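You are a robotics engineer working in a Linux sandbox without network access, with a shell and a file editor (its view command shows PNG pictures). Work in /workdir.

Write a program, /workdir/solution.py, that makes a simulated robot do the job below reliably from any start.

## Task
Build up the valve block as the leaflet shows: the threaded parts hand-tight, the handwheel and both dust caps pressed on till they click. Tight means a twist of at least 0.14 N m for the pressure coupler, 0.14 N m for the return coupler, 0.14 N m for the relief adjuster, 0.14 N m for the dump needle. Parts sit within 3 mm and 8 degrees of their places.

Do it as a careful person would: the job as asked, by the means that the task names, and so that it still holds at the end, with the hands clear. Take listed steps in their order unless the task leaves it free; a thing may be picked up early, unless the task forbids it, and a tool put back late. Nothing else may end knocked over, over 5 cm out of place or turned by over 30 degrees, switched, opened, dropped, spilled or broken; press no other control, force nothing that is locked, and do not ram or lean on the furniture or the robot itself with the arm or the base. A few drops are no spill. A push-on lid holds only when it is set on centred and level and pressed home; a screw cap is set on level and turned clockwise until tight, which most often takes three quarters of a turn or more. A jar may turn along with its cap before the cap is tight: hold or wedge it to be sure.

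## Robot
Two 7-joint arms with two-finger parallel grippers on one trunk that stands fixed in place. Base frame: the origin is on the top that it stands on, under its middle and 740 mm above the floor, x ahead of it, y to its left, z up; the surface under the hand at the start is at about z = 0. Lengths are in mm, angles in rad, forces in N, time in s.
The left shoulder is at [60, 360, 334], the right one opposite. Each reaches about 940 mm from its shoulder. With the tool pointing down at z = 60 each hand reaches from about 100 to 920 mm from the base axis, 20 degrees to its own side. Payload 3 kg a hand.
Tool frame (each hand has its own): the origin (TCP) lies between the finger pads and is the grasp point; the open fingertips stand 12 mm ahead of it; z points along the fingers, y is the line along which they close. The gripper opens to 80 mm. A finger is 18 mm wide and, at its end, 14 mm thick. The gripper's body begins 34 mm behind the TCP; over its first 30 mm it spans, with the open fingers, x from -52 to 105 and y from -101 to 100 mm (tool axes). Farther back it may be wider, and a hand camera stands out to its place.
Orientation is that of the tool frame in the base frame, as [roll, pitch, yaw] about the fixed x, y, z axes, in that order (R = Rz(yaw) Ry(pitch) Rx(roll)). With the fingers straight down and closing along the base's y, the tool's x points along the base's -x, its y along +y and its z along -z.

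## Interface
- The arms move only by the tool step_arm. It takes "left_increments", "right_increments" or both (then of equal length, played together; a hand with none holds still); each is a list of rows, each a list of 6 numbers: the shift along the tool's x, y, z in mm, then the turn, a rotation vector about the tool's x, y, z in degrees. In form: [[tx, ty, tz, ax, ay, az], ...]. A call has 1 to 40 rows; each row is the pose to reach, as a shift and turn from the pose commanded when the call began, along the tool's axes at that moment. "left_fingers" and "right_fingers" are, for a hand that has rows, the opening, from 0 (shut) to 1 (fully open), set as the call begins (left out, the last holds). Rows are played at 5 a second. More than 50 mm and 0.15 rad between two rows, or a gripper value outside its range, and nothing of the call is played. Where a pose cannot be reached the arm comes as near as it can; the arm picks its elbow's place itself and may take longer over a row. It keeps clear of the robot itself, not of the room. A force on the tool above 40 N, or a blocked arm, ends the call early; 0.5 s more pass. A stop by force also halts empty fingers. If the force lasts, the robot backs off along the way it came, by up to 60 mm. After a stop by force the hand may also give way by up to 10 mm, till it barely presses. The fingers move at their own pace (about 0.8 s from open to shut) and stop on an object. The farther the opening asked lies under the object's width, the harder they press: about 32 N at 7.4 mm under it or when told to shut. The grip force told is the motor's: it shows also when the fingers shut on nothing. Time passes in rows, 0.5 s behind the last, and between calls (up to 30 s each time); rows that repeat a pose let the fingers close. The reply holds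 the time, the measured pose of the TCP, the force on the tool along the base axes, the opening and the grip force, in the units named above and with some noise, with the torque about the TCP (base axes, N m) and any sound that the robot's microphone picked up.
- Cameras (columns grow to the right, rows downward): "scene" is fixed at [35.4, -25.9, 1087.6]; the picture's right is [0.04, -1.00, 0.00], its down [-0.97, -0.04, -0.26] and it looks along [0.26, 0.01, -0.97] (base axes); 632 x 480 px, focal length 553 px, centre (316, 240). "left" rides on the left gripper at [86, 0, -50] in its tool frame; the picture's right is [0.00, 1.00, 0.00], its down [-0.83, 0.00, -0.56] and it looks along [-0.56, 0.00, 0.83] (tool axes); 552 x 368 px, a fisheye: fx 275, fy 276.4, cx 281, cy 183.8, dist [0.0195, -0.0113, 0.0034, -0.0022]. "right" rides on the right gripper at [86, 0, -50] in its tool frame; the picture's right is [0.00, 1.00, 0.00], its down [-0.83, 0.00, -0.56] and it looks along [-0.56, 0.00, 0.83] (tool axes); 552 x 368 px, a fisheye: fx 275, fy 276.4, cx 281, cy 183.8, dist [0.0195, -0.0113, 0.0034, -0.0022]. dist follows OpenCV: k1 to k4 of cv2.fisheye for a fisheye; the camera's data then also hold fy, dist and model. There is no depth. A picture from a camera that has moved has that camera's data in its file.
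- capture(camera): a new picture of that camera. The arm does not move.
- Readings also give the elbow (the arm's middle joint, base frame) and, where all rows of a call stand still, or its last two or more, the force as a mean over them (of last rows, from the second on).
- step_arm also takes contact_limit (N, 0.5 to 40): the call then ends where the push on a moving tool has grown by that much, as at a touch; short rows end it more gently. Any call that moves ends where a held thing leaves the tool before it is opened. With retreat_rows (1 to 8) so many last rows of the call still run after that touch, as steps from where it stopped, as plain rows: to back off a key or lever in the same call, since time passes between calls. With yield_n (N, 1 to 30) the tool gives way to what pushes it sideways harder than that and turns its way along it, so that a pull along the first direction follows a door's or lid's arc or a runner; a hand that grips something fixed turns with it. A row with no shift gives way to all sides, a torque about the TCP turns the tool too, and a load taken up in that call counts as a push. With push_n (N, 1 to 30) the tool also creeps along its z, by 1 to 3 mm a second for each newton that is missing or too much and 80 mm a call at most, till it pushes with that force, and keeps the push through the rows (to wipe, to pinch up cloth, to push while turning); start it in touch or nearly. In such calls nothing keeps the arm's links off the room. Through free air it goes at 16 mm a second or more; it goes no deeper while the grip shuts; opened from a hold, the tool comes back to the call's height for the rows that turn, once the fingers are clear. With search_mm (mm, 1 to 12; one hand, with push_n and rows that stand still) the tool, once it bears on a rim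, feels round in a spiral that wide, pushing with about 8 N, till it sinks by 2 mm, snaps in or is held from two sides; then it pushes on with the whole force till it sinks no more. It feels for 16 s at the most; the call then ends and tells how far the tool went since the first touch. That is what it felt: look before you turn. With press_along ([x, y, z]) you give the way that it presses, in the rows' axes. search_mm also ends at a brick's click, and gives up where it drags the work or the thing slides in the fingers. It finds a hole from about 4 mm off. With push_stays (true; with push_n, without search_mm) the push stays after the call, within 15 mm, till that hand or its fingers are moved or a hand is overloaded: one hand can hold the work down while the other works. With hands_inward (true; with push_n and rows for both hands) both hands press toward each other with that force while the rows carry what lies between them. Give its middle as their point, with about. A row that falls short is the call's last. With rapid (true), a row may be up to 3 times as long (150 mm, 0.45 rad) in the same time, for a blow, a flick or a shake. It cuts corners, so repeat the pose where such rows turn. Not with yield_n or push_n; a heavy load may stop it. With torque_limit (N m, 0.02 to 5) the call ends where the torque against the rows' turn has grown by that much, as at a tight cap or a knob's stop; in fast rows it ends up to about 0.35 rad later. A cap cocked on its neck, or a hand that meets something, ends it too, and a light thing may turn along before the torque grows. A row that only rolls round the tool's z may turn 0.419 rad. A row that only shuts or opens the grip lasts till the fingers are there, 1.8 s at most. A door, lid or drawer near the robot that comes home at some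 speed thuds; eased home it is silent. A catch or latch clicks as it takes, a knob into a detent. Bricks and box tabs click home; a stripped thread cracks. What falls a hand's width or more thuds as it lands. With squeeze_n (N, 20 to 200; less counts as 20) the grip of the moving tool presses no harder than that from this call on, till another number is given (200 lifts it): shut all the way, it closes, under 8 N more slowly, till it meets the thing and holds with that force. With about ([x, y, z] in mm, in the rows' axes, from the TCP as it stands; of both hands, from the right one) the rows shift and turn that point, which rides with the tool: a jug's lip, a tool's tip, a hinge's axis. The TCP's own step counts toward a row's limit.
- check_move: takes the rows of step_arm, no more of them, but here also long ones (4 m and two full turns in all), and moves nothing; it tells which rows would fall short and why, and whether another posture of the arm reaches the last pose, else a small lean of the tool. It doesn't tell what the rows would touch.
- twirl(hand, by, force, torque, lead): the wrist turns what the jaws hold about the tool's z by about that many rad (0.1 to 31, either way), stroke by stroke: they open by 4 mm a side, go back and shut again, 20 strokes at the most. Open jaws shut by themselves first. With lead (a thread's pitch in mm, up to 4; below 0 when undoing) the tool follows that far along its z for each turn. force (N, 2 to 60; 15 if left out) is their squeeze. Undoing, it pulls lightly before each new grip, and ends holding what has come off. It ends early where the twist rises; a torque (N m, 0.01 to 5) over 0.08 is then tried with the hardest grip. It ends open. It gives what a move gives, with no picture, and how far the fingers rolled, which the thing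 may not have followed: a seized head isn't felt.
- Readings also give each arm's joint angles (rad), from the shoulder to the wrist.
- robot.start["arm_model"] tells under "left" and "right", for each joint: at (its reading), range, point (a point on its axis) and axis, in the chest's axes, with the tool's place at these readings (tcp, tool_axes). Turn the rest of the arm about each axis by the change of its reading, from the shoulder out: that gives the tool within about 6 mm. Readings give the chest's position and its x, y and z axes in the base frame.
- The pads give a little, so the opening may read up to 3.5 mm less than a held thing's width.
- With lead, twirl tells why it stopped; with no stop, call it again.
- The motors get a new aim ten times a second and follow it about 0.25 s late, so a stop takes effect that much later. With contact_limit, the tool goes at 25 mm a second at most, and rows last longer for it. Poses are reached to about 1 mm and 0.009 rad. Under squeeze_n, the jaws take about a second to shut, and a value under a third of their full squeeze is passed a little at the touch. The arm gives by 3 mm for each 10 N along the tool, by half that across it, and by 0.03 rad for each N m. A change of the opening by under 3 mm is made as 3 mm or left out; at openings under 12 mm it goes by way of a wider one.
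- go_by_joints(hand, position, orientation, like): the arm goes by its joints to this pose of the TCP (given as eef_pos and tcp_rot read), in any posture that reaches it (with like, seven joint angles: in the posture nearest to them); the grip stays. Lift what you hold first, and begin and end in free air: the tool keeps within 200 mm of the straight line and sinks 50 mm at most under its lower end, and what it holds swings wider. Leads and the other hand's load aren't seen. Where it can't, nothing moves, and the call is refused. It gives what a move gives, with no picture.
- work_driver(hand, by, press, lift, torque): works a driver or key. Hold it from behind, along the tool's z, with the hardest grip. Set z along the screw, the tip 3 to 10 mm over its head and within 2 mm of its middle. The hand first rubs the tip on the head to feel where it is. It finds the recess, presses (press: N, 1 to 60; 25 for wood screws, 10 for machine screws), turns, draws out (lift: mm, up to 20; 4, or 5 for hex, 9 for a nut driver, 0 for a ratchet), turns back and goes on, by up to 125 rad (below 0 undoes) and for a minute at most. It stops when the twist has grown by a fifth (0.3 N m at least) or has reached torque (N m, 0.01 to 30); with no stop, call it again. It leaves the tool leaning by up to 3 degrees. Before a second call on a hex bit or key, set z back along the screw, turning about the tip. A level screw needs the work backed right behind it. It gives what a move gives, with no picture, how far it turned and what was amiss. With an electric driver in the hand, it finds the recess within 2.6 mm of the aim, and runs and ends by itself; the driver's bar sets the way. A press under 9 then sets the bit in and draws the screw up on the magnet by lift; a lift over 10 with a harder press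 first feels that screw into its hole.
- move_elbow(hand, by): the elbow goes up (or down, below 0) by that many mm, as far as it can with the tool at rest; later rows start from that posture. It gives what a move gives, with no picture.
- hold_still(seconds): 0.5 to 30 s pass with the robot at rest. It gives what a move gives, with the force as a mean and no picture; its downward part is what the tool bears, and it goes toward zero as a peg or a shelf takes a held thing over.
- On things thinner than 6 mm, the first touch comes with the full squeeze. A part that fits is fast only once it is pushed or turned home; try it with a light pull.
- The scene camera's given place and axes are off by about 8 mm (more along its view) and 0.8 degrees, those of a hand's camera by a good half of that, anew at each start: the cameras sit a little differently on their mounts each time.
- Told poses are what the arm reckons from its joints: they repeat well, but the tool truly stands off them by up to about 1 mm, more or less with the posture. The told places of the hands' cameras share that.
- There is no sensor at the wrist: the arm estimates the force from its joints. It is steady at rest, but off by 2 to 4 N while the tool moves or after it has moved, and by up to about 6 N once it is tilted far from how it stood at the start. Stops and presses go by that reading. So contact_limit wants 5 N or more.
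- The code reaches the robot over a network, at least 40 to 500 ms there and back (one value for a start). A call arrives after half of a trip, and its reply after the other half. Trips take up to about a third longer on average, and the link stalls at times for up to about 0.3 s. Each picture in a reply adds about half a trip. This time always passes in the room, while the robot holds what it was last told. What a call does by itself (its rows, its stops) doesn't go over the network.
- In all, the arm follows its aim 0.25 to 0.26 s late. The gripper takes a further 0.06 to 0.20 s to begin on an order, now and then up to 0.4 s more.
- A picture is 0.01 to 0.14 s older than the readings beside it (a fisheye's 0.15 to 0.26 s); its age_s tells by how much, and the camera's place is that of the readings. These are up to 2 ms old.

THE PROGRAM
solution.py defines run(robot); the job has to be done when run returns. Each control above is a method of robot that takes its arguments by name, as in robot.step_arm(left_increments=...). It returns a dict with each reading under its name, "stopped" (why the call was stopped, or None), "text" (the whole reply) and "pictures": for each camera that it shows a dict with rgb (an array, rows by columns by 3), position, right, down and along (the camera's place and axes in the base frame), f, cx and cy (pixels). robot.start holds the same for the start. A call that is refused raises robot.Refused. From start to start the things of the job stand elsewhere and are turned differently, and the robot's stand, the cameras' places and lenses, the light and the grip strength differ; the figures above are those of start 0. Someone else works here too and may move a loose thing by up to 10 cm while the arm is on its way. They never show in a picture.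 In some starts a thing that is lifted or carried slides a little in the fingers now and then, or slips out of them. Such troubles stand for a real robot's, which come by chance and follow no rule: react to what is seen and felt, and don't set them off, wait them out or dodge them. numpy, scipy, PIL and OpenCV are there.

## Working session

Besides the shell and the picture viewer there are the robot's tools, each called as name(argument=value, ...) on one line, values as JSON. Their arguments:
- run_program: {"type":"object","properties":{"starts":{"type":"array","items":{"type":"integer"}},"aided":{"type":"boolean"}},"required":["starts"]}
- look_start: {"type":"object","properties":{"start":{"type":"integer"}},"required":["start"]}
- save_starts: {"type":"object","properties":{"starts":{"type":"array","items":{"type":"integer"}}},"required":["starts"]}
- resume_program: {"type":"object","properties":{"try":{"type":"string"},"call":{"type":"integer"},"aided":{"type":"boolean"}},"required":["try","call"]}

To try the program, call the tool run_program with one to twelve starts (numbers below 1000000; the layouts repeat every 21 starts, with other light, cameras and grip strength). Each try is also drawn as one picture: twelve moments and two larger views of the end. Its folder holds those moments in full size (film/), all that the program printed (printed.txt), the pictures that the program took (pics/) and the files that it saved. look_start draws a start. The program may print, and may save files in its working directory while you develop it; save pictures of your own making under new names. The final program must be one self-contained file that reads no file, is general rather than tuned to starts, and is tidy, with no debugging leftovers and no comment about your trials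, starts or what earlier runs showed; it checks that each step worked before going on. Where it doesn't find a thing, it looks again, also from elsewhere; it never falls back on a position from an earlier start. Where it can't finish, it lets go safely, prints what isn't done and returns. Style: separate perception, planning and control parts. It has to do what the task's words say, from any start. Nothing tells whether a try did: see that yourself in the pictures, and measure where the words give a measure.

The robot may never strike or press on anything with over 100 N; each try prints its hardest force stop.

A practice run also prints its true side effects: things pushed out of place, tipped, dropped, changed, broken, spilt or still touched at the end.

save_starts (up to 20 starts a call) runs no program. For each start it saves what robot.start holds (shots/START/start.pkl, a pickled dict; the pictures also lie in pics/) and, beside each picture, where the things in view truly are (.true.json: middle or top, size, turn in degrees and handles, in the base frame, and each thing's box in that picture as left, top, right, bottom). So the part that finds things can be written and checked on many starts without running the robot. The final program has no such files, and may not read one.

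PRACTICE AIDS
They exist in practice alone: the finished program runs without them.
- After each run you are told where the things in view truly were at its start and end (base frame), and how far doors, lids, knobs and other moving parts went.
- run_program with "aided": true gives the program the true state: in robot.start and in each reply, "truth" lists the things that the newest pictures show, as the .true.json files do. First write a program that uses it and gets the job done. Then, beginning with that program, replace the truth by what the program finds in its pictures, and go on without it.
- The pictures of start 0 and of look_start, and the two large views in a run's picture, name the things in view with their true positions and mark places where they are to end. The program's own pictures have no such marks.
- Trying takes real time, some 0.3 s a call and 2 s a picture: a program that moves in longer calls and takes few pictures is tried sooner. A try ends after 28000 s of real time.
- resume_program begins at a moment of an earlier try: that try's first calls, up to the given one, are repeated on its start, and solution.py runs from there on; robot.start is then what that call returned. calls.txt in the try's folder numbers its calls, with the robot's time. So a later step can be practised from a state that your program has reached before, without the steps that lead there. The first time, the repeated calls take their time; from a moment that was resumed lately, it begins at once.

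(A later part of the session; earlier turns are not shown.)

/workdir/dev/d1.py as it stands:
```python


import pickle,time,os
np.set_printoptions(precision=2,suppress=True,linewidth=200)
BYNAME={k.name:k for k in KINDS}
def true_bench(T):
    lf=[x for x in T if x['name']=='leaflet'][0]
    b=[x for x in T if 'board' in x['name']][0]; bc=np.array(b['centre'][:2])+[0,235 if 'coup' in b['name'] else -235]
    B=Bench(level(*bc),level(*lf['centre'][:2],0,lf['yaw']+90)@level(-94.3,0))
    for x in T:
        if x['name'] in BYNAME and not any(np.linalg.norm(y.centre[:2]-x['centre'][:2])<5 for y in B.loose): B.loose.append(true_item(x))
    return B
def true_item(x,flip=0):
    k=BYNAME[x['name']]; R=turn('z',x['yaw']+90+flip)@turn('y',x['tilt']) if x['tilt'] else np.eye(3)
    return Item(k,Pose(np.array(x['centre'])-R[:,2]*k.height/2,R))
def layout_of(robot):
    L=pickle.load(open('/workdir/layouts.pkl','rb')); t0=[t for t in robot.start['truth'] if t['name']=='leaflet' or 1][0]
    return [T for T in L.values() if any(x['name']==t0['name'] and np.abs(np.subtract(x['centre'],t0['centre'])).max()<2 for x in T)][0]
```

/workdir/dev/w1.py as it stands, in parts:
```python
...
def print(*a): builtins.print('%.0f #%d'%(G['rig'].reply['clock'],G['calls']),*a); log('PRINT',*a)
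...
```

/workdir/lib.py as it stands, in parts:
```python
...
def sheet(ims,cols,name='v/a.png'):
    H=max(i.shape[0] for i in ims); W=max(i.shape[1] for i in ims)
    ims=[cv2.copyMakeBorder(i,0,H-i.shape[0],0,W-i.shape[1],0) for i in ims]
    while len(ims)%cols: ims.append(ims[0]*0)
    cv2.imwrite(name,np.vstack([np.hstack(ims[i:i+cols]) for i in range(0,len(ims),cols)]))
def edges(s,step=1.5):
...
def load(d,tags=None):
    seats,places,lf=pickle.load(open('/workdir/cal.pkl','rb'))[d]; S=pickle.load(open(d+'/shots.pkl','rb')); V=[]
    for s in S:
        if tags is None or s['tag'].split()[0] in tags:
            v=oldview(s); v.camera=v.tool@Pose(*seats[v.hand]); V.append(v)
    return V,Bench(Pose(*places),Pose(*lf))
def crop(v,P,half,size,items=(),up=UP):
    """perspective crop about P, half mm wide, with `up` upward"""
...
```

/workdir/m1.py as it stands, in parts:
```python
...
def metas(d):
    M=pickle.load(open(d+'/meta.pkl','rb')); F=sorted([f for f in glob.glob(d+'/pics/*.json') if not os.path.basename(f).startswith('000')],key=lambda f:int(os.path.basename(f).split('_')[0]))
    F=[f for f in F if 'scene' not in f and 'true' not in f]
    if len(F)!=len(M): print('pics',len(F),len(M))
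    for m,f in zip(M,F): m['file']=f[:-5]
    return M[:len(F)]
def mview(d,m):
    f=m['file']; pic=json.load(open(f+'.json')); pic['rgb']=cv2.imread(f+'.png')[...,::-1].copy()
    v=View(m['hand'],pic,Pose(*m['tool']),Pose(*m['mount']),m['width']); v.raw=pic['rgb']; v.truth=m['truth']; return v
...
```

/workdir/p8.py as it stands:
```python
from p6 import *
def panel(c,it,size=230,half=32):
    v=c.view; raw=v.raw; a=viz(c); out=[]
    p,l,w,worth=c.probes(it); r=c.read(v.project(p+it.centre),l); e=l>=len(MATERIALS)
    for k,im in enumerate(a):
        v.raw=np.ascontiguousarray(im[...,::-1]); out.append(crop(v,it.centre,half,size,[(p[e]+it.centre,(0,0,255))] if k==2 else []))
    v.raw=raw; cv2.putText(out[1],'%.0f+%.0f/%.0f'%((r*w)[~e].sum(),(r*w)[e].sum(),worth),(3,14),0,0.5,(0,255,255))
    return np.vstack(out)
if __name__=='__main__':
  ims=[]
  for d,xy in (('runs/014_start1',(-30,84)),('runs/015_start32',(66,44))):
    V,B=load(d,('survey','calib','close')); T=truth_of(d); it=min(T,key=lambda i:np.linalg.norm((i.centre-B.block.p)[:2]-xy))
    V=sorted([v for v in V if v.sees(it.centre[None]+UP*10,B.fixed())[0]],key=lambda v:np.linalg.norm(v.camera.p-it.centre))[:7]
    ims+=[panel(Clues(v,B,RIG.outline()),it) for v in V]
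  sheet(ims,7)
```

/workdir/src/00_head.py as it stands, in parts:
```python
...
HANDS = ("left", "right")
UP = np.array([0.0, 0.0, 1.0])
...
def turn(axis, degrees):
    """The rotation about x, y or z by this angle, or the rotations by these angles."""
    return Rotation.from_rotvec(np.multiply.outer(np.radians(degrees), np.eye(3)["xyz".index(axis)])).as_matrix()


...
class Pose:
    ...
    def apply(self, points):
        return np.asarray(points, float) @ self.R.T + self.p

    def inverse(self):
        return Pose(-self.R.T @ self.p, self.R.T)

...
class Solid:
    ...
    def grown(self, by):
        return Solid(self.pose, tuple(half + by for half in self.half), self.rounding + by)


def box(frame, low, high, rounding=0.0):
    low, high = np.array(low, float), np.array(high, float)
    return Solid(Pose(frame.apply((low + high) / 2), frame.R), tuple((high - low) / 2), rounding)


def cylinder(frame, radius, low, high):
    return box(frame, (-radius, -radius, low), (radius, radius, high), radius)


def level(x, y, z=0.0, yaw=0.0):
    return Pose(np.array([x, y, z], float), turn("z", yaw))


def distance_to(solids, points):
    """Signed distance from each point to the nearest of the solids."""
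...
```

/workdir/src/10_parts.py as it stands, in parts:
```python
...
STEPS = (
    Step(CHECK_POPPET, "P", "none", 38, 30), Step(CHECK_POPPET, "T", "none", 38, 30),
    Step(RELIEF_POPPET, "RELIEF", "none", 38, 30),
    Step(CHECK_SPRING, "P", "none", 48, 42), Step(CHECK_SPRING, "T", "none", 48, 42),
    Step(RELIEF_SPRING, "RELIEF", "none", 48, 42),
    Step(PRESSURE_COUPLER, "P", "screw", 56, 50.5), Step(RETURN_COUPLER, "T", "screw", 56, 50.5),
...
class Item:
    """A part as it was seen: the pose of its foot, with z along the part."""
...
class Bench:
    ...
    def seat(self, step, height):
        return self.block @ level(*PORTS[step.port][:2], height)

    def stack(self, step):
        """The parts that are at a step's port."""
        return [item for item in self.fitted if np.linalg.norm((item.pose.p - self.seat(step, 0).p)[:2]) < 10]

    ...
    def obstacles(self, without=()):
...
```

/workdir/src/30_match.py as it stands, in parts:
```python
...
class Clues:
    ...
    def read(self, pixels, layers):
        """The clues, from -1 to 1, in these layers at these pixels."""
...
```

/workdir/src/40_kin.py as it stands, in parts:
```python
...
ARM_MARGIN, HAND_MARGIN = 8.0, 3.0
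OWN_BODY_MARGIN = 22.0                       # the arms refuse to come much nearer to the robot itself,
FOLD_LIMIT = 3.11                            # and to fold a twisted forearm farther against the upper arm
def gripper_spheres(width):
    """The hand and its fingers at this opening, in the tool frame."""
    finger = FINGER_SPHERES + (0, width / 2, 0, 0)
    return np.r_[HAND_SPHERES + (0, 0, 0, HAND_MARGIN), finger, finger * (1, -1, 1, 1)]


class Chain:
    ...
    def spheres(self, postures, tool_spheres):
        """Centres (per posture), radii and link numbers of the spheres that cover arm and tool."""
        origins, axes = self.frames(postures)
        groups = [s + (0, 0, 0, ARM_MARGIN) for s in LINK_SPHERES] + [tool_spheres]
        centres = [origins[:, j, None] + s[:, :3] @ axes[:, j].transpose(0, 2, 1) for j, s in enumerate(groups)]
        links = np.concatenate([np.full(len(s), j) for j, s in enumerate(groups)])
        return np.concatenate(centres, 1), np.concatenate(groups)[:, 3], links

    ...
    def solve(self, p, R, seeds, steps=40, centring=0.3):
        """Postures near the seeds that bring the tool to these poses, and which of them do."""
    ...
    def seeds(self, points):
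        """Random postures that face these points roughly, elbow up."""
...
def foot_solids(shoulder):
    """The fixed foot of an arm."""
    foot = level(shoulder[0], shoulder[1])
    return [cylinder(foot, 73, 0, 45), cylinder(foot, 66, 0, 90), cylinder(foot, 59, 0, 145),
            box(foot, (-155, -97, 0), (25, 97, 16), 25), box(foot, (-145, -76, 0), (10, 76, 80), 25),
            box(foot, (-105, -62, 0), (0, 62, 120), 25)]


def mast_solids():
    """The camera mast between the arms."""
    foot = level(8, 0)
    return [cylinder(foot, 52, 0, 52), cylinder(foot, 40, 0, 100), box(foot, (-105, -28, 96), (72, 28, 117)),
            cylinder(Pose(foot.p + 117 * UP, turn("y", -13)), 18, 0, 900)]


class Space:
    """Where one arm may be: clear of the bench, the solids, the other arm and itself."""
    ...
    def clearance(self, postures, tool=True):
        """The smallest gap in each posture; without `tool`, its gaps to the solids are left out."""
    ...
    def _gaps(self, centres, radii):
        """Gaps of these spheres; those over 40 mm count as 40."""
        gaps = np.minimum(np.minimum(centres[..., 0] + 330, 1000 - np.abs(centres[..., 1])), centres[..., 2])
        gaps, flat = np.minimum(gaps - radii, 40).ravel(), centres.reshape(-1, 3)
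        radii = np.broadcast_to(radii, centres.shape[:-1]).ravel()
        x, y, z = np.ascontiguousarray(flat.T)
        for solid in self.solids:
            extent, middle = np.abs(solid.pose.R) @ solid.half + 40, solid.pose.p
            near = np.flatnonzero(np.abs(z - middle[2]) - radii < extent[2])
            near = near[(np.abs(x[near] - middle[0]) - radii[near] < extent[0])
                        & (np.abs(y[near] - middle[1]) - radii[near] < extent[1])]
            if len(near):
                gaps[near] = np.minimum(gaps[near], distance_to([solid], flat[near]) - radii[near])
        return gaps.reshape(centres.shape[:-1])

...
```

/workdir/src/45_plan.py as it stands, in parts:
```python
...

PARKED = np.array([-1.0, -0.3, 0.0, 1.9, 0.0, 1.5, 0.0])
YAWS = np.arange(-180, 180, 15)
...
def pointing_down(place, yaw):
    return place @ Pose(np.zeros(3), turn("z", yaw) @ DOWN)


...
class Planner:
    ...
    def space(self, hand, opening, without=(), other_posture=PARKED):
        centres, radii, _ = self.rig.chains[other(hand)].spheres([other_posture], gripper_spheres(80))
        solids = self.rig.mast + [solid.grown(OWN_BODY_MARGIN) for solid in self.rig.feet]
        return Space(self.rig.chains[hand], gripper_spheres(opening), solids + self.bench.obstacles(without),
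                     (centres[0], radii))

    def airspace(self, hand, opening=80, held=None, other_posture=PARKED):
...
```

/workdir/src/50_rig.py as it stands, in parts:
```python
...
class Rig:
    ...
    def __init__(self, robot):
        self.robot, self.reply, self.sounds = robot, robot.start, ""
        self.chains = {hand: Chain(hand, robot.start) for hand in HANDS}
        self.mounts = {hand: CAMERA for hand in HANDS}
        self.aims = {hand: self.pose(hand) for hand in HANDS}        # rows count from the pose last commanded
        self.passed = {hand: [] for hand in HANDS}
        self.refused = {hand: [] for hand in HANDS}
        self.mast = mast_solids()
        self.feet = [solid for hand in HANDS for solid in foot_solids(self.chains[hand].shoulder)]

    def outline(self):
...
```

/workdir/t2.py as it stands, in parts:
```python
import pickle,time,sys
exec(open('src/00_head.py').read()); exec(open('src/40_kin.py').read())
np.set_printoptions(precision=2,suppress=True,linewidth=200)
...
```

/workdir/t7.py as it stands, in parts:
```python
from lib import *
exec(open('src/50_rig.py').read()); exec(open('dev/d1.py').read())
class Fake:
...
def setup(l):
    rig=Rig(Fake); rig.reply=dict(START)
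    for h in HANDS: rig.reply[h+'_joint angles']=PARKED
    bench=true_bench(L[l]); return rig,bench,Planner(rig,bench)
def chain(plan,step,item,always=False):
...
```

```bash
cd /workdir && cat > k3.py <<'EOF'
from t7 import *
rig,bench,plan=setup(0)
rows=pickle.load(open('k1.pkl','rb')); P=[];R=[];W=[]
for h,q,poses,n,why,o,text in rows:
    if n<=2 or 'body' not in why or abs(poses[-1][0][1])<150: continue
    p=(poses[n-2][0]+poses[n-1][0])/2; r=poses[n-2][1]; c=np.array([60,360*np.sign(p[1]),0])
    P.append(p-c); R.append(r); W.append(p[1]*rig.chains[h].shoulder[1]>0)
P,R,W=map(np.array,(P,R,W)); print(len(P))
def gaps(S,x0=0,slope=0):
    S=np.r_[S,S*(1,-1,1,1)]; C=P[:,None]+S[:,:3]@R.transpose(0,2,1)
    return (np.hypot(C[...,0]-x0,C[...,1])+slope*C[...,2]-S[:,3])
best=None
rng=np.random.default_rng(1)
for K in (2,3,4,5):
  best=None
  for t in range(12):
    S0=np.array([(0,0,0,100),(0,70,-70,120),(90,0,-60,110),(-38,0,-60,110),(0,30,-30,100)],float)[rng.permutation(5)[:K] if t else slice(K)]+rng.normal(0,10,(K,4))
    f=lambda x:gaps(x[2:].reshape(-1,4),x[0],x[1]).min(1)
    r=least_squares(f,np.r_[0,0,S0.ravel()],loss='soft_l1',f_scale=1.5)
    if best is None or r.cost<best.cost: best=r
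  e=f(best.x); print(K,best.x[:2],np.percentile(e,[0,2,10,50,90,98,100])); print(best.x[2:].reshape(-1,4).round(1), np.bincount(gaps(best.x[2:].reshape(-1,4),*best.x[:2]).argmin(1)%K))
az=np.degrees(np.arctan2(P[:,1]*np.where(1,1,1),P[:,0]))
for a in range(-120,120,20):
    m=(az>=a)&(az<a+20)
    if m.any(): print(a,m.sum(),e[m].mean().round(1),e[m].std().round(1))
EOF
OMP_NUM_THREADS=1 python k3.py
```

```text
837
2 [ 6.13 -0.15] [-16.91  -9.39  -5.    -0.06   8.11  19.12  51.45]
[[ 87.1  -3.6 -69.5  90. ]
 [  2.8   6.7 -58.4 141.5]] [244 593]
3 [ 5.73 -0.2 ] [-17.29 -11.11  -5.2   -0.04   6.37  17.72  44.67]
[[ -3.5  33.6  -9.7 102.1]
 [ -3.2   2.5 -61.3 133.4]
 [ 78.1  -0.  -70.7  93. ]] [279 257 301]
4 [ 6.32 -0.15] [-14.91 -10.39  -4.59  -0.07   6.32  13.91  34.31]
[[ -4.7  28.1 -13.3 105.6]
 [  6.2 496.4  36.7 411.4]
 [ 91.2  -6.1 -60.5  82. ]
 [-29.5  -8.6 -55.9 110.6]] [263  51 295 228]
5 [ 6.39 -0.13] [-15.06  -9.83  -4.32  -0.08   6.01  14.66  34.57]
[[  12.   491.    23.8  405.5]
 [ -29.6    8.9  -55.5  111.5]
 [-179.9   71.9   63.3   40. ]
 [  -0.8  -21.4  -34.3  121.3]
 [  92.9    6.4  -60.8   82.4]] [ 47 229  22 257 282]
-120 40 5.4 10.5
-100 38 -1.3 4.8
-80 91 0.2 3.7
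-60 96 -0.4 3.6
-40 95 0.6 3.9
-20 54 2.0 4.7
0 66 2.1 5.5
20 74 -0.4 4.8
40 114 -0.2 2.9
60 127 -0.8 3.6
80 37 0.3 4.5
```

```bash
cd /workdir && cat > k4.py <<'EOF'
exec(open('k3.py').read().split('def gaps')[0])
t=np.linspace(-1,1,13)
def gaps(S,B):
    pts=np.stack([S[:,0,None]+0*t,S[:,1,None]*t,S[:,2,None]+0*t],-1).reshape(-1,3); r=np.repeat(S[:,3],len(t))
    C=P[:,None]+pts@R.transpose(0,2,1)
    g=np.minimum(np.hypot(C[...,0]-B[0],C[...,1])+B[1]*C[...,2]-r, np.linalg.norm(C-(B[2],0,B[3]),axis=-1)-B[4]-r)
    return g.reshape(len(P),len(S),-1).min(2)
rng=np.random.default_rng(1)
for K in (2,3,4):
  best=None
  for k in range(6):
    S0=np.array([(0,80,-60,115),(90,5,-60,95),(-38,5,-60,110),(0,30,-10,100)],float)[:K]+rng.normal(0,6,(K,4))
    f=lambda x:gaps(x[5:].reshape(-1,4),x[:5]).min(1)
    r=least_squares(f,np.r_[0,0,rng.normal(-40,30),rng.normal(40,20),rng.normal(15,10),S0.ravel()],loss='soft_l1',f_scale=1.5,max_nfev=80)
    if best is None or r.cost<best.cost: best=r
  e=f(best.x); print(K,best.x[:5],np.percentile(e,[0,2,10,50,90,98,100])); print(best.x[5:].reshape(-1,4).round(1), np.bincount(gaps(best.x[5:].reshape(-1,4),best.x[:5]).argmin(1)%K))
az=np.degrees(np.arctan2(P[:,1],P[:,0]))
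for a in range(-120,120,20):
    m=(az>=a)&(az<a+20)
    if m.any(): print(a,m.sum(),e[m].mean().round(1),e[m].std().round(1))
EOF
OMP_NUM_THREADS=1 python k4.py
```

```text
837
2 [  8.56  -0.14 -58.77 103.26  20.06] [-20.45  -9.64  -5.46  -0.09   6.72  14.44  21.87]
[[  1.7   8.4 -58.2 139.6]
 [ 97.3   8.5 -63.5  77.5]] [594 243]
3 [  7.9   -0.13 -72.94  96.96  14.41] [-16.29  -9.55  -4.88  -0.06   5.79  12.91  21.49]
[[ -5.6 105.4  -2.1  88.1]
 [ 91.8  -6.  -64.9  84. ]
 [  2.4   2.  -62.2 143. ]] [119 254 464]
4 [  8.41  -0.13 -68.7   65.94  26.28] [-18.74 -11.08  -4.4   -0.     5.45  10.54  18.01]
[[ -7.5  72.6 -61.6 105.5]
 [ 87.8   6.2 -59.7  85.7]
 [-28.5   8.5 -55.1 112. ]
 [ -9.9  53.5  26.3  71. ]] [ 55 324 240 218]
-120 40 -0.6 4.0
-100 38 -0.6 3.9
-80 91 0.2 4.6
-60 96 -0.5 4.2
-40 95 -0.1 4.1
-20 54 1.7 4.7
0 66 2.1 5.6
20 74 -0.4 5.8
40 114 -0.4 3.2
60 127 -0.4 4.3
80 37 0.3 4.0
```

```bash
cd /workdir && grep -c "OUT OF REACH" runs/018*/log.txt; cat > k5.py <<'EOF'
from m1 import *
ims=[];C=[]
for d in ('runs/018_start0','runs/018_start3'):
    for m in metas(d)[:400]:
        cam=Pose(*m['tool'])@Pose(*m['mount']); P=np.array([30,0,80.]); l=cam.inverse().apply(P)
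        if l[2]>0 and abs(l[0]/l[2])<0.8 and abs(l[1]/l[2])<0.4 and np.linalg.norm(l)<420: C.append((np.degrees(np.arctan2(*(cam.p-P)[1::-1])),np.linalg.norm(l),cam.p[2],d,m))
C.sort(key=lambda c:c[0]); print([(round(c[0]),round(c[1]),round(c[2])) for c in C])
for c in [C[i] for i in np.linspace(0,len(C)-1,6).astype(int)]:
    v=mview(c[3],c[4]); ims.append(crop(v,np.array([20,0,80.]),110,500,[(edges(s,4),(0,255,255)) for s in mast_solids()]))
sheet(ims,3)
EOF
OMP_NUM_THREADS=1 python k5.py
```

```text
runs/018_start0/log.txt:0
runs/018_start3/log.txt:0
[(-93, 204, 229), (-93, 195, 261), (-87, 255, 284), (-82, 229, 279), (-60, 223, 239), (-8, 264, 175), (-6, 193, 242), (3, 292, 231), (3, 299, 231), (8, 299, 226), (17, 225, 277), (42, 207, 274), (45, 252, 171)]
```

View /workdir/v/a.png

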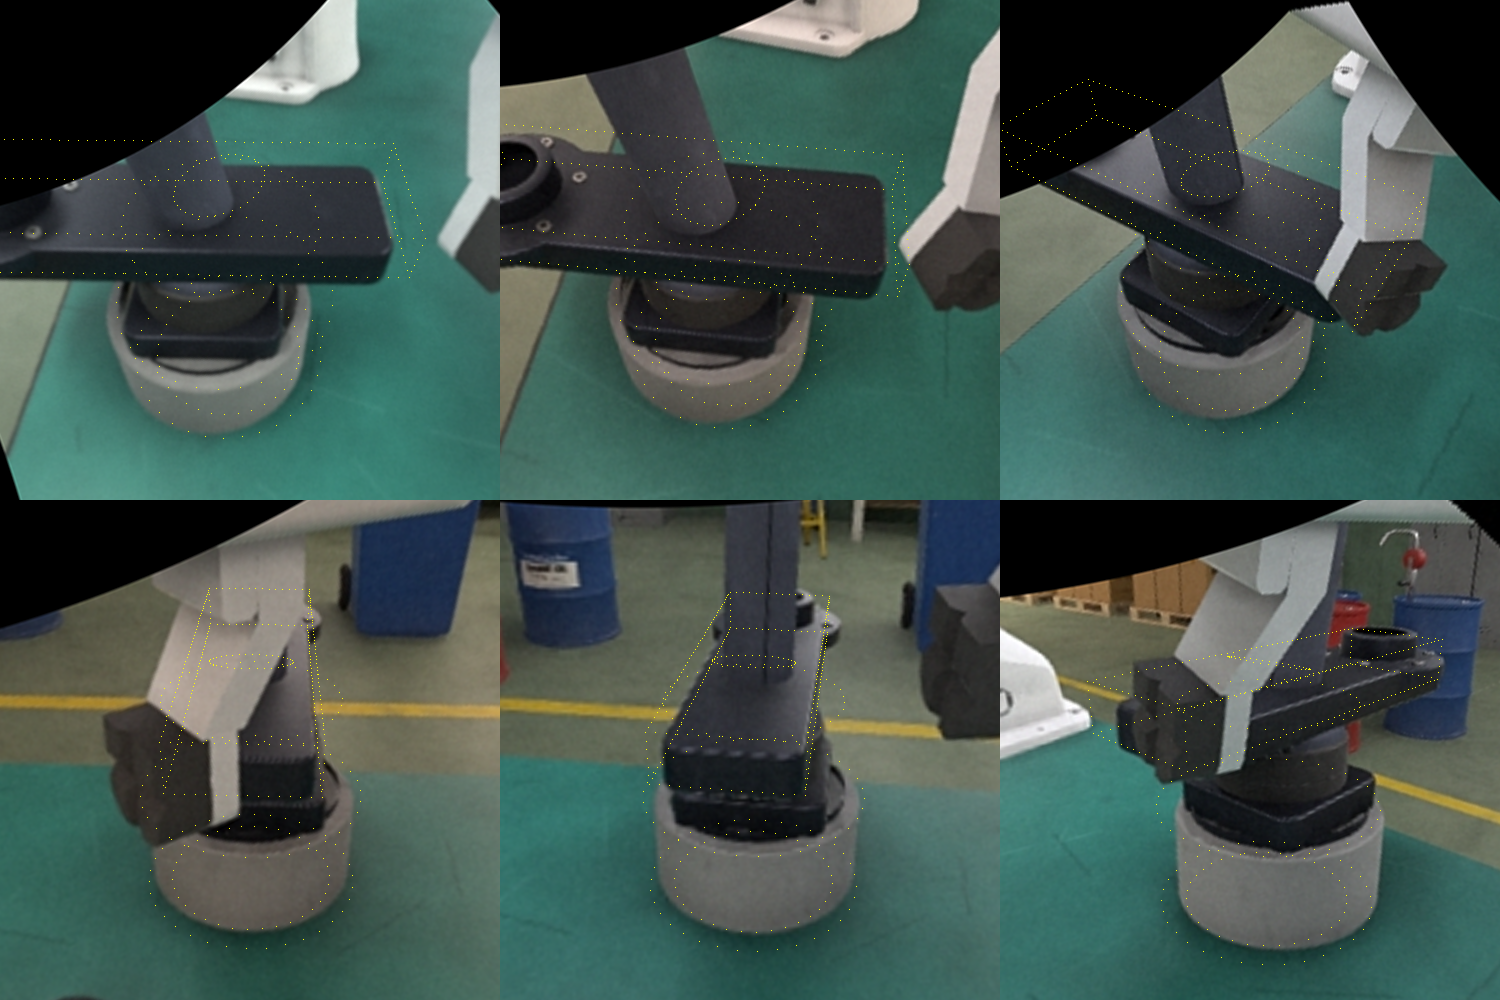

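```bash
cd /workdir && cat > k6.py <<'EOF'
exec(open('k3.py').read().split('def gaps')[0])
S=gripper_spheres(45); C=P[:,None]+S[:,:3]@R.transpose(0,2,1); o=level(0,0)
def ev(n,sol):
    g=(distance_to(sol,C)-S[:,3]).min(1); print(n,'other',np.percentile(g[~W],[0,5,25,50,75,95,100]).round(),'own',np.percentile(g[W],[0,5,25,50,75,95,100]).round())
ev('old',[s.grown(22) for s in foot_solids((0,0))])
for r,z0,z1 in ((90,30,145),(95,30,145),(95,40,145),(100,40,90),(100,35,70)):
    ev((r,z0,z1),[cylinder(o,r,z0,z1),cylinder(o,82,z0,167)])
    ev((r,z0,z1,'box'),[box(o,(-160,-r,z0),(r,r,z1),r),cylinder(o,82,z0,167)])
EOF
OMP_NUM_THREADS=1 python k6.py
```

```text
837
old other [-33. -17.  -4.   5.   9.  13.  20.] own [-34. -26. -15.  -6.   0.   6.  10.]
(90, 30, 145) other [ 2.  4.  7. 10. 12. 14. 17.] own [-18. -15. -11.  -6.  -1.   8.  37.]
(90, 30, 145, 'box') other [-1.  4.  7.  9. 12. 14. 17.] own [-33. -16. -12.  -6.  -1.   6.  15.]
(95, 30, 145) other [-3.  0.  3.  5.  7.  9. 12.] own [-23. -20. -16. -11.  -5.   3.  32.]
(95, 30, 145, 'box') other [-6.  0.  3.  5.  7.  9. 12.] own [-33. -21. -17. -11.  -6.   2.  10.]
(95, 40, 145) other [-3.  1.  4.  6.  9. 10. 12.] own [-23. -20. -16. -11.  -4.   8.  34.]
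(95, 40, 145, 'box') other [-6.  1.  3.  6.  9. 10. 12.] own [-33. -21. -17. -11.  -5.   6.  12.]
(100, 40, 90) other [-8. -4. -1.  2.  5.  7. 11.] own [-10.  -7.  -3.   1.   4.   8.  37.]
(100, 40, 90, 'box') other [-10.  -4.  -1.   2.   5.   7.  11.] own [-10.  -7.  -4.   0.   4.   7.  10.]
(100, 35, 70) other [-5. -0.  3.  4.  8. 13. 18.] own [-10.  -7.  -4.  -1.   3.   8.  34.]
(100, 35, 70, 'box') other [-5. -1.  2.  4.  8. 13. 18.] own [-10.  -7.  -4.  -1.   2.   7.  23.]
```

```bash
cd /workdir && python - <<'EOF'
import pickle
print([r[6] for r in pickle.load(open('k1.pkl','rb')) if r[4]=='ok'][0])
import re
def sub(f,a,b):
    s=open(f).read(); assert s.count(a)==1,(f,a,s.count(a)); open(f,'w').write(s.replace(a,b))
sub('src/40_kin.py','''def mast_solids():
    """The camera mast between the arms."""
    foot = level(8, 0)
    return [cylinder(foot, 52, 0, 52), cylinder(foot, 40, 0, 100), box(foot, (-105, -28, 96), (72, 28, 117)),
            cylinder(Pose(foot.p + 117 * UP, turn("y", -13)), 18, 0, 900)]
''','''def guard_solids(shoulder):
    """The room round an arm's foot that the robot keeps its hands out of."""
    foot = level(shoulder[0], shoulder[1])
    return [box(foot, (-165, -97, 40), (97, 97, 90), 97), box(foot, (-127, -81, 90), (81, 81, 142), 81),
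            cylinder(foot, 81, 142, 167)]


def mast_solids():
    """The camera mast between the arms."""
    foot = level(0, 0)
    return [cylinder(foot, 53, 0, 50), cylinder(foot, 45, 0, 68), cylinder(foot, 32, 0, 95),
            box(foot, (-110, -29, 91), (76, 29, 113), 6), cylinder(Pose(np.array([4.0, 0, 110]), turn("y", -13)), 20, 0, 900)]
''')
sub('src/40_kin.py','the arms refuse to come much nearer to the robot itself,','the arms refuse to come much nearer to each other,')
sub('src/45_plan.py','PARKED = np.array([-1.0, -0.3, 0.0, 1.9, 0.0, 1.5, 0.0])','PARKED = np.array([-2.1, -0.1, 0.0, 1.9, 0.0, 1.3, -0.8])')
sub('src/45_plan.py','''        solids = self.rig.mast + [solid.grown(OWN_BODY_MARGIN) for solid in self.rig.feet]
        return Space(self.rig.chains[hand], gripper_spheres(opening), solids + self.bench.obstacles(without),
                     (centres[0], radii))
''','''        solids = self.rig.mast + self.rig.feet + self.rig.guards + self.bench.obstacles(without)
        return Space(self.rig.chains[hand], gripper_spheres(opening), solids, (centres[0], radii))
''')
sub('src/50_rig.py','''        self.feet = [solid for hand in HANDS for solid in foot_solids(self.chains[hand].shoulder)]
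''','''        self.feet = [solid for chain in self.chains.values() for solid in foot_solids(chain.shoulder)]
        self.guards = [solid for chain in self.chains.values() for solid in guard_solids(chain.shoulder)]
''')
sub('src/40_kin.py','centres[..., 0] + 330','centres[..., 0] + 450')
EOF
grep -n "grown" src/*.py; export OMP_NUM_THREADS=1; (timeout 560 python t7.py 9 13 10 8 > o1.txt 2>&1 & timeout 560 python t7.py 17 19 20 16 > o2.txt 2>&1; wait); cat o1.txt o2.txt | cut -c1-200
```

```text
every row is in reach
src/00_head.py:98:    def grown(self, by):
src/30_match.py:66:    edges = edges[in_sight([solid.grown(-0.15) for solid in solids], eye, edges[:, :3], 0)]
src/30_match.py:100:        depth, which = first_hit(bodies + [s.grown(1.5) for s in self.solids[len(bodies):]], eye, rays)
9 return coupler at T [ 105. -606.   28.] 0 [right 25>25 c2.3 1.5 2.0 tcp[-0.  0. 39.] len10 to[ 268. -266.   56.]] 1.3s
9 dump needle at DUMP [  50. -580.   28.] 0 [right 35>35 c3.0 1.3 3.4 tcp[-0.  0. 35.] len10 to[ 212. -266.   47.]] 9.5s
9 no room to turn dump needle at DUMP
9 dump handwheel at DUMP [ 133. -168.    9.] 0 [left 15>15 c1.0 3.8 2.2 tcp[-0.  0. 15.] len13 to[ 212. -266.   88.]] 5.7s
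13 relief poppet at RELIEF [116. 156.  21.] 0 [right 45>45 c3.0 1.4 1.8 tcp[ 0.  0. 36.] len18 to[ 212. -194.   38.]] 14.6s
13 check spring at P [ 332. -122.    7.] flipped [right 30>60 c0.5 1.8 2.1 tcp[-8. -0. 26.] len13 to[ 268. -194.   48.]] 8.1s
13 check spring at P [ 332. -122.    7.] 90 [right 30>60 c0.5 1.9 2.2 tcp[ 8.  0. 26.] len13 to[ 268. -194.   48.]] 8.0s
13 relief spring at RELIEF [106.  36.  16.] 0 [left 25>25 c2.5 1.5 1.4 tcp[-0.  0. 30.] len14 to[ 212. -194.   48.]] 2.4s
13 dump needle at DUMP [ 337. -676.   28.] 0 flaky [right 35>35 c3.0 0.7 3.5 tcp[-0.  0. 35.] len10 to[ 212. -266.   47.]] 24.9s
13 no room to turn dump needle at DUMP
13 pressure dust cap at P [  16. -504.    9.] 0 [right 45>45 c3.0 2.0 0.6 tcp[ 0.  0. 15.] len15 to[ 268. -194.  113.]] 1.5s
13 return dust cap at T [ 126. -464.   12.] 0 [right 55>55 c4.5 1.5 0.6 tcp[ 0. -0. 21.] len12 to[ 268. -266.   92.]] 0.8s
10 check poppet at T [77. 35. 21.] 0 [right 35>35 c2.3 1.2 1.5 tcp[ 0.  0. 36.] len19 to[ 318. -216.   38.]] 0.6s
10 relief poppet at RELIEF [ 459. -130.    7.] flipped NONE 1.0s
10 relief poppet at RELIEF [ 459. -130.    7.] 98 NONE 1.0s
10 return coupler at T [ 419. -186.   13.] flipped [right 15>15 c0.9 1.6 2.5 tcp[-1.  0. 18.] len15 to[ 507. -443.   17.]] [right 15>82 c0.6 2.0 0.6 tcp[-4. -0. 49.] len16 to[ 318. -216.   56.]] 7.7s
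10 return coupler at T [ 419. -186.   13.] 97 [right 15>15 c0.6 1.7 2.2 tcp[-4.  0. 49.] len14 to[ 508. -450.   17.]] [right 15>82 c0.6 2.2 0.6 tcp[-4. -0. 49.] len16 to[ 318. -216.   56.]] 7.4s
10 dump handwheel at DUMP [212. 236.   9.] 0 [right 25>25 c1.7 2.1 2.0 tcp[ 0. -0. 15.] len14 to[ 262. -216.   88.]] 5.0s
10 pressure dust cap at P [ 166. -529.    9.] 0 [right 35>35 c2.3 1.9 0.7 tcp[-0.  0. 15.] len16 to[ 318. -144.  113.]] 2.3s
8 return coupler at T [ 423. -101.   13.] flipped NONE 1.3s
8 return coupler at T [ 423. -101.   13.] 97 [right 15>15 c1.4 2.1 2.4 tcp[-5. -0. 53.] len10 to[ 508. -300.   17.]] [right 15>82 c0.6 2.4 0.9 tcp[-4. -0. 49.] len16 to[318. -16.  56.]] 4.3s
17 dump handwheel at DUMP [ 95. -26.   9.] 0 [right 55>55 c7.4 1.6 0.8 tcp[ 1.  1. 20.] len9 to[ 262. -116.   88.]] 1.2s
17 return dust cap at T [  94. -476.   12.] 0 [right 55>55 c4.5 1.4 0.8 tcp[ 0. -0. 21.] len12 to[ 318. -116.   92.]] 0.7s
19 relief adjuster at RELIEF [ 294. -314.   16.] flipped [left 0>0 c0.4 3.1 2.5 tcp[ 0.  0. 22.] len18 to[498. 155.  17.]] [right 15>75 c0.2 1.8 1.1 tcp[-0.  0. 34.] len13 to[ 262. -144.   56.]] 9.1s
19 relief adjuster at RELIEF [ 294. -314.   16.] 90 [right 15>75 c0.7 4.0 1.3 tcp[-0.  0. 22.] len18 to[ 262. -144.   56.]] 3.2s
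19 pressure dust cap at P [ 181. -247.    9.] 0 [left 0>0 c4.8 3.5 1.1 tcp[-2. -3. 23.] len6 to[ 318. -144.  113.]] 1.6s
20 check poppet at T [187. 448.  21.] 0 [left 45>45 c3.0 1.5 1.6 tcp[-0. -0. 36.] len18 to[318.  84.  38.]] 3.2s
20 check spring at T [ 43. 190.  16.] 0 [right 15>15 c1.0 3.3 2.0 tcp[-0.  0. 26.] len16 to[318.  84.  52.]] 8.4s
20 return dust cap at T [88.  3. 12.] 0 [left 55>55 c6.4 1.6 0.9 tcp[ 2. -1. 22.] len13 to[318.  84.  92.]] 1.3s
16 return coupler at T [ 313. -495.   28.] 0 [right 15>15 c2.0 1.4 0.8 tcp[ 0. -0. 39.] len9 to[ 318. -116.   56.]] 0.6s
16 dump needle at DUMP [ 174. -271.   28.] 0 [left 15>15 c2.0 3.0 1.4 tcp[ 0.  0. 30.] len13 to[ 262. -116.   47.]] 1.5s
16 pressure dust cap at P [ 184. -352.    9.] 0 NONE 2.8s
16 return dust cap at T [ 200. -435.   12.] 0 [right 35>35 c2.3 2.3 0.8 tcp[-0.  0. 17.] len19 to[ 318. -116.   92.]] 1.6s
```

```bash
cd /workdir && cat > k7.py <<'EOF'
from t7 import *
rig,bench,plan=setup(9); bench.loose=[]
for s in STEPS[:10]: bench.fitted.append(Item(s.kind,bench.seat(s,s.home)))
step=STEPS[9]; tool=bench.seat(step,step.home+step.kind.grip)
for h in HANDS:
  sp=plan.space(h,step.kind.twirl_opening,bench.stack(step)); ch=sp.chain
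  for yaw in range(-180,180,20):
    T=pointing_down(tool,yaw); c=T.apply(sp.tool_spheres[:,:3]); g=np.array([distance_to([s],c)-sp.tool_spheres[:,3] for s in sp.solids]); k=np.unravel_index(g.argmin(),g.shape)
    q,ok=ch.solve(np.tile(T.p,(60,1)),np.tile(T.R,(60,1,1)),ch.seeds(np.tile(T.p,(60,1)))); q=q[ok]
    if not len(q): print(h,yaw,round(g.min()),'no ik'); continue
    cl=sp.clearance(q,False); b=cl.argmax(); C,r,l=ch.spheres(q[b:b+1],sp.tool_spheres); o,orad=sp.other_arm
    d=np.linalg.norm(C[0][:,None]-o,axis=-1)-r[:,None]-orad-22; j=np.unravel_index(d.argmin(),d.shape)
    print(h,yaw,'tool',round(g.min()),k,'arm',cl.max().round(),(cl>0).sum(),q[b],'other',d.min().round(),l[j[0]],j[1])
EOF
OMP_NUM_THREADS=1 python k7.py
```

```text
left -180 tool 5 (np.int64(23), np.int64(36)) arm 18.0 47 [ 0.5   0.99  0.97  1.77 -1.    0.96 -1.25] other 18.0 5 6
left -160 tool 5 (np.int64(23), np.int64(36)) arm 17.0 53 [ 0.72  0.79  0.67  1.8  -0.67  0.79 -1.05] other 17.0 5 6
left -140 tool 0 (np.int64(47), np.int64(34)) arm 17.0 50 [ 0.74  0.78  0.65  1.8  -0.65  0.78 -0.72] other 17.0 5 6
left -120 tool 0 (np.int64(47), np.int64(35)) arm 18.0 52 [ 0.43  1.09  1.07  1.76 -1.12  1.04 -0.15] other 18.0 5 6
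left -100 tool 1 (np.int64(50), np.int64(8)) arm 15.0 48 [ 1.52  0.66 -0.2   1.84  0.19  0.67 -0.54] other 15.0 7 4
left -80 tool 1 (np.int64(50), np.int64(8)) arm -6.0 0 [ 1.1   0.66  0.24  1.83 -0.24  0.67  0.09] other -6.0 7 4
left -60 tool -9 (np.int64(22), np.int64(11)) arm -15.0 0 [ 1.5   0.65 -0.18  1.84  0.18  0.67  0.17] other -15.0 7 4
left -40 tool -10 (np.int64(47), np.int64(10)) arm -9.0 0 [ 0.97  0.69  0.39  1.83 -0.39  0.7   0.88] other -9.0 7 4
left -20 tool -1 (np.int64(47), np.int64(10)) arm 11.0 44 [ 1.58  0.66 -0.26  1.83  0.26  0.68  0.82] other 11.0 7 4
left 0 tool 1 (np.int64(21), np.int64(34)) arm -3.0 0 [ 1.77  0.71 -0.47  1.82  0.47  0.72  1.04] other -3.0 7 4
left 20 tool -17 (np.int64(21), np.int64(34)) arm -20.0 0 [ 1.48  0.65 -0.16  1.84  0.15  0.67  1.58] other -20.0 7 4
left 40 tool -18 (np.int64(21), np.int64(35)) arm -22.0 0 [ 1.95  0.8  -0.68  1.8   0.68  0.79  1.62] other -22.0 7 4
left 60 tool -3 (np.int64(21), np.int64(35)) arm -7.0 0 [ 0.52  0.96  0.93  1.77 -0.95  0.93 -3.36] other -7.0 7 4
left 80 tool 1 (np.int64(50), np.int64(2)) arm 15.0 32 [ 0.84  0.73  0.53  1.82 -0.53  0.74 -3.23] other 15.0 7 4
left 100 tool 1 (np.int64(50), np.int64(2)) arm -6.0 0 [ 1.29  0.64  0.05  1.84 -0.05  0.66 -3.18] other -6.0 7 4
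left 120 tool -9 (np.int64(22), np.int64(18)) arm -15.0 0 [ 1.18  0.65  0.16  1.84 -0.16  0.67 -2.76] other -15.0 7 4
left 140 tool -10 (np.int64(47), np.int64(0)) arm -9.0 0 [ 0.95  0.7   0.41  1.82 -0.41  0.7  -2.25] other -9.0 7 4
left 160 tool -1 (np.int64(47), np.int64(0)) arm 11.0 51 [ 0.99  0.68  0.36  1.83 -0.35  0.69 -1.94] other 11.0 7 4
right -180 tool 5 (np.int64(23), np.int64(36)) arm -8.0 0 [-0.42  0.13  1.21  2.91  2.57 -0.22  1.35] other 411.0 5 6
right -160 tool 5 (np.int64(23), np.int64(36)) arm -8.0 0 [ 1.52  0.13 -1.2   2.91 -2.58 -0.22 -0.57] other 440.0 2 10
right -140 tool 0 (np.int64(47), np.int64(34)) arm -4.0 0 [-0.36  0.12  1.13  2.9   2.62 -0.22  0.58] other 415.0 5 6
right -120 tool 0 (np.int64(47), np.int64(35)) arm -9.0 0 [-0.44  0.13  1.23  2.91  2.55 -0.22  0.32] other 410.0 5 6
right -100 tool 1 (np.int64(50), np.int64(8)) arm -9.0 0 [-0.44  0.13  1.24  2.92  2.55 -0.22 -0.02] other 410.0 5 6
right -80 tool 1 (np.int64(50), np.int64(8)) arm -9.0 0 [ 1.55  0.13 -1.23  2.91 -2.55 -0.22 -2.  ] other 439.0 2 10
right -60 tool -9 (np.int64(22), np.int64(11)) arm -9.0 0 [-0.43  0.13  1.22  2.91  2.56 -0.22 -0.73] other 410.0 5 6
right -40 tool -10 (np.int64(47), np.int64(10)) arm -8.0 0 [-0.42  0.13  1.22  2.91  2.56 -0.22 -1.09] other 411.0 5 6
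right -20 tool -1 (np.int64(47), np.int64(10)) arm -10.0 0 [ 1.56  0.13 -1.25  2.92 -2.54 -0.22 -3.07] other 439.0 2 10
right 0 tool 1 (np.int64(21), np.int64(34)) arm -3.0 0 [ 1.45  0.12 -1.1   2.9  -2.64 -0.22 -3.28] other 442.0 2 10
right 20 tool -17 (np.int64(21), np.int64(34)) arm -10.0 0 [-0.43  0.13  1.22  2.91  2.56 -0.22 -2.13] other 411.0 5 6
right 40 tool -18 (np.int64(21), np.int64(35)) arm -12.0 0 [-0.44  0.13  1.23  2.91  2.55 -0.22 -2.47] other 410.0 5 6
right 60 tool -3 (np.int64(21), np.int64(35)) arm -9.0 0 [-0.43  0.13  1.22  2.91  2.56 -0.22 -2.83] other 411.0 5 6
right 80 tool 1 (np.int64(50), np.int64(2)) arm -14.0 0 [ 1.62  0.14 -1.33  2.93 -2.47 -0.22  1.38] other 436.0 2 10
right 100 tool 1 (np.int64(50), np.int64(2)) arm -8.0 0 [ 1.53  0.13 -1.21  2.91 -2.56 -0.22  1.15] other 439.0 2 10
right 120 tool -9 (np.int64(22), np.int64(18)) arm -5.0 0 [-0.07  0.09  0.76  2.87  2.83 -0.21  2.03] other 435.0 5 6
right 140 tool -10 (np.int64(47), np.int64(0)) arm 1.0 4 [-0.2   0.1   0.92  2.88  2.75 -0.21  1.8 ] other 427.0 5 6
right 160 tool -1 (np.int64(47), np.int64(0)) arm -5.0 0 [-0.37  0.12  1.15  2.9   2.61 -0.22  1.64] other 414.0 5 6
```

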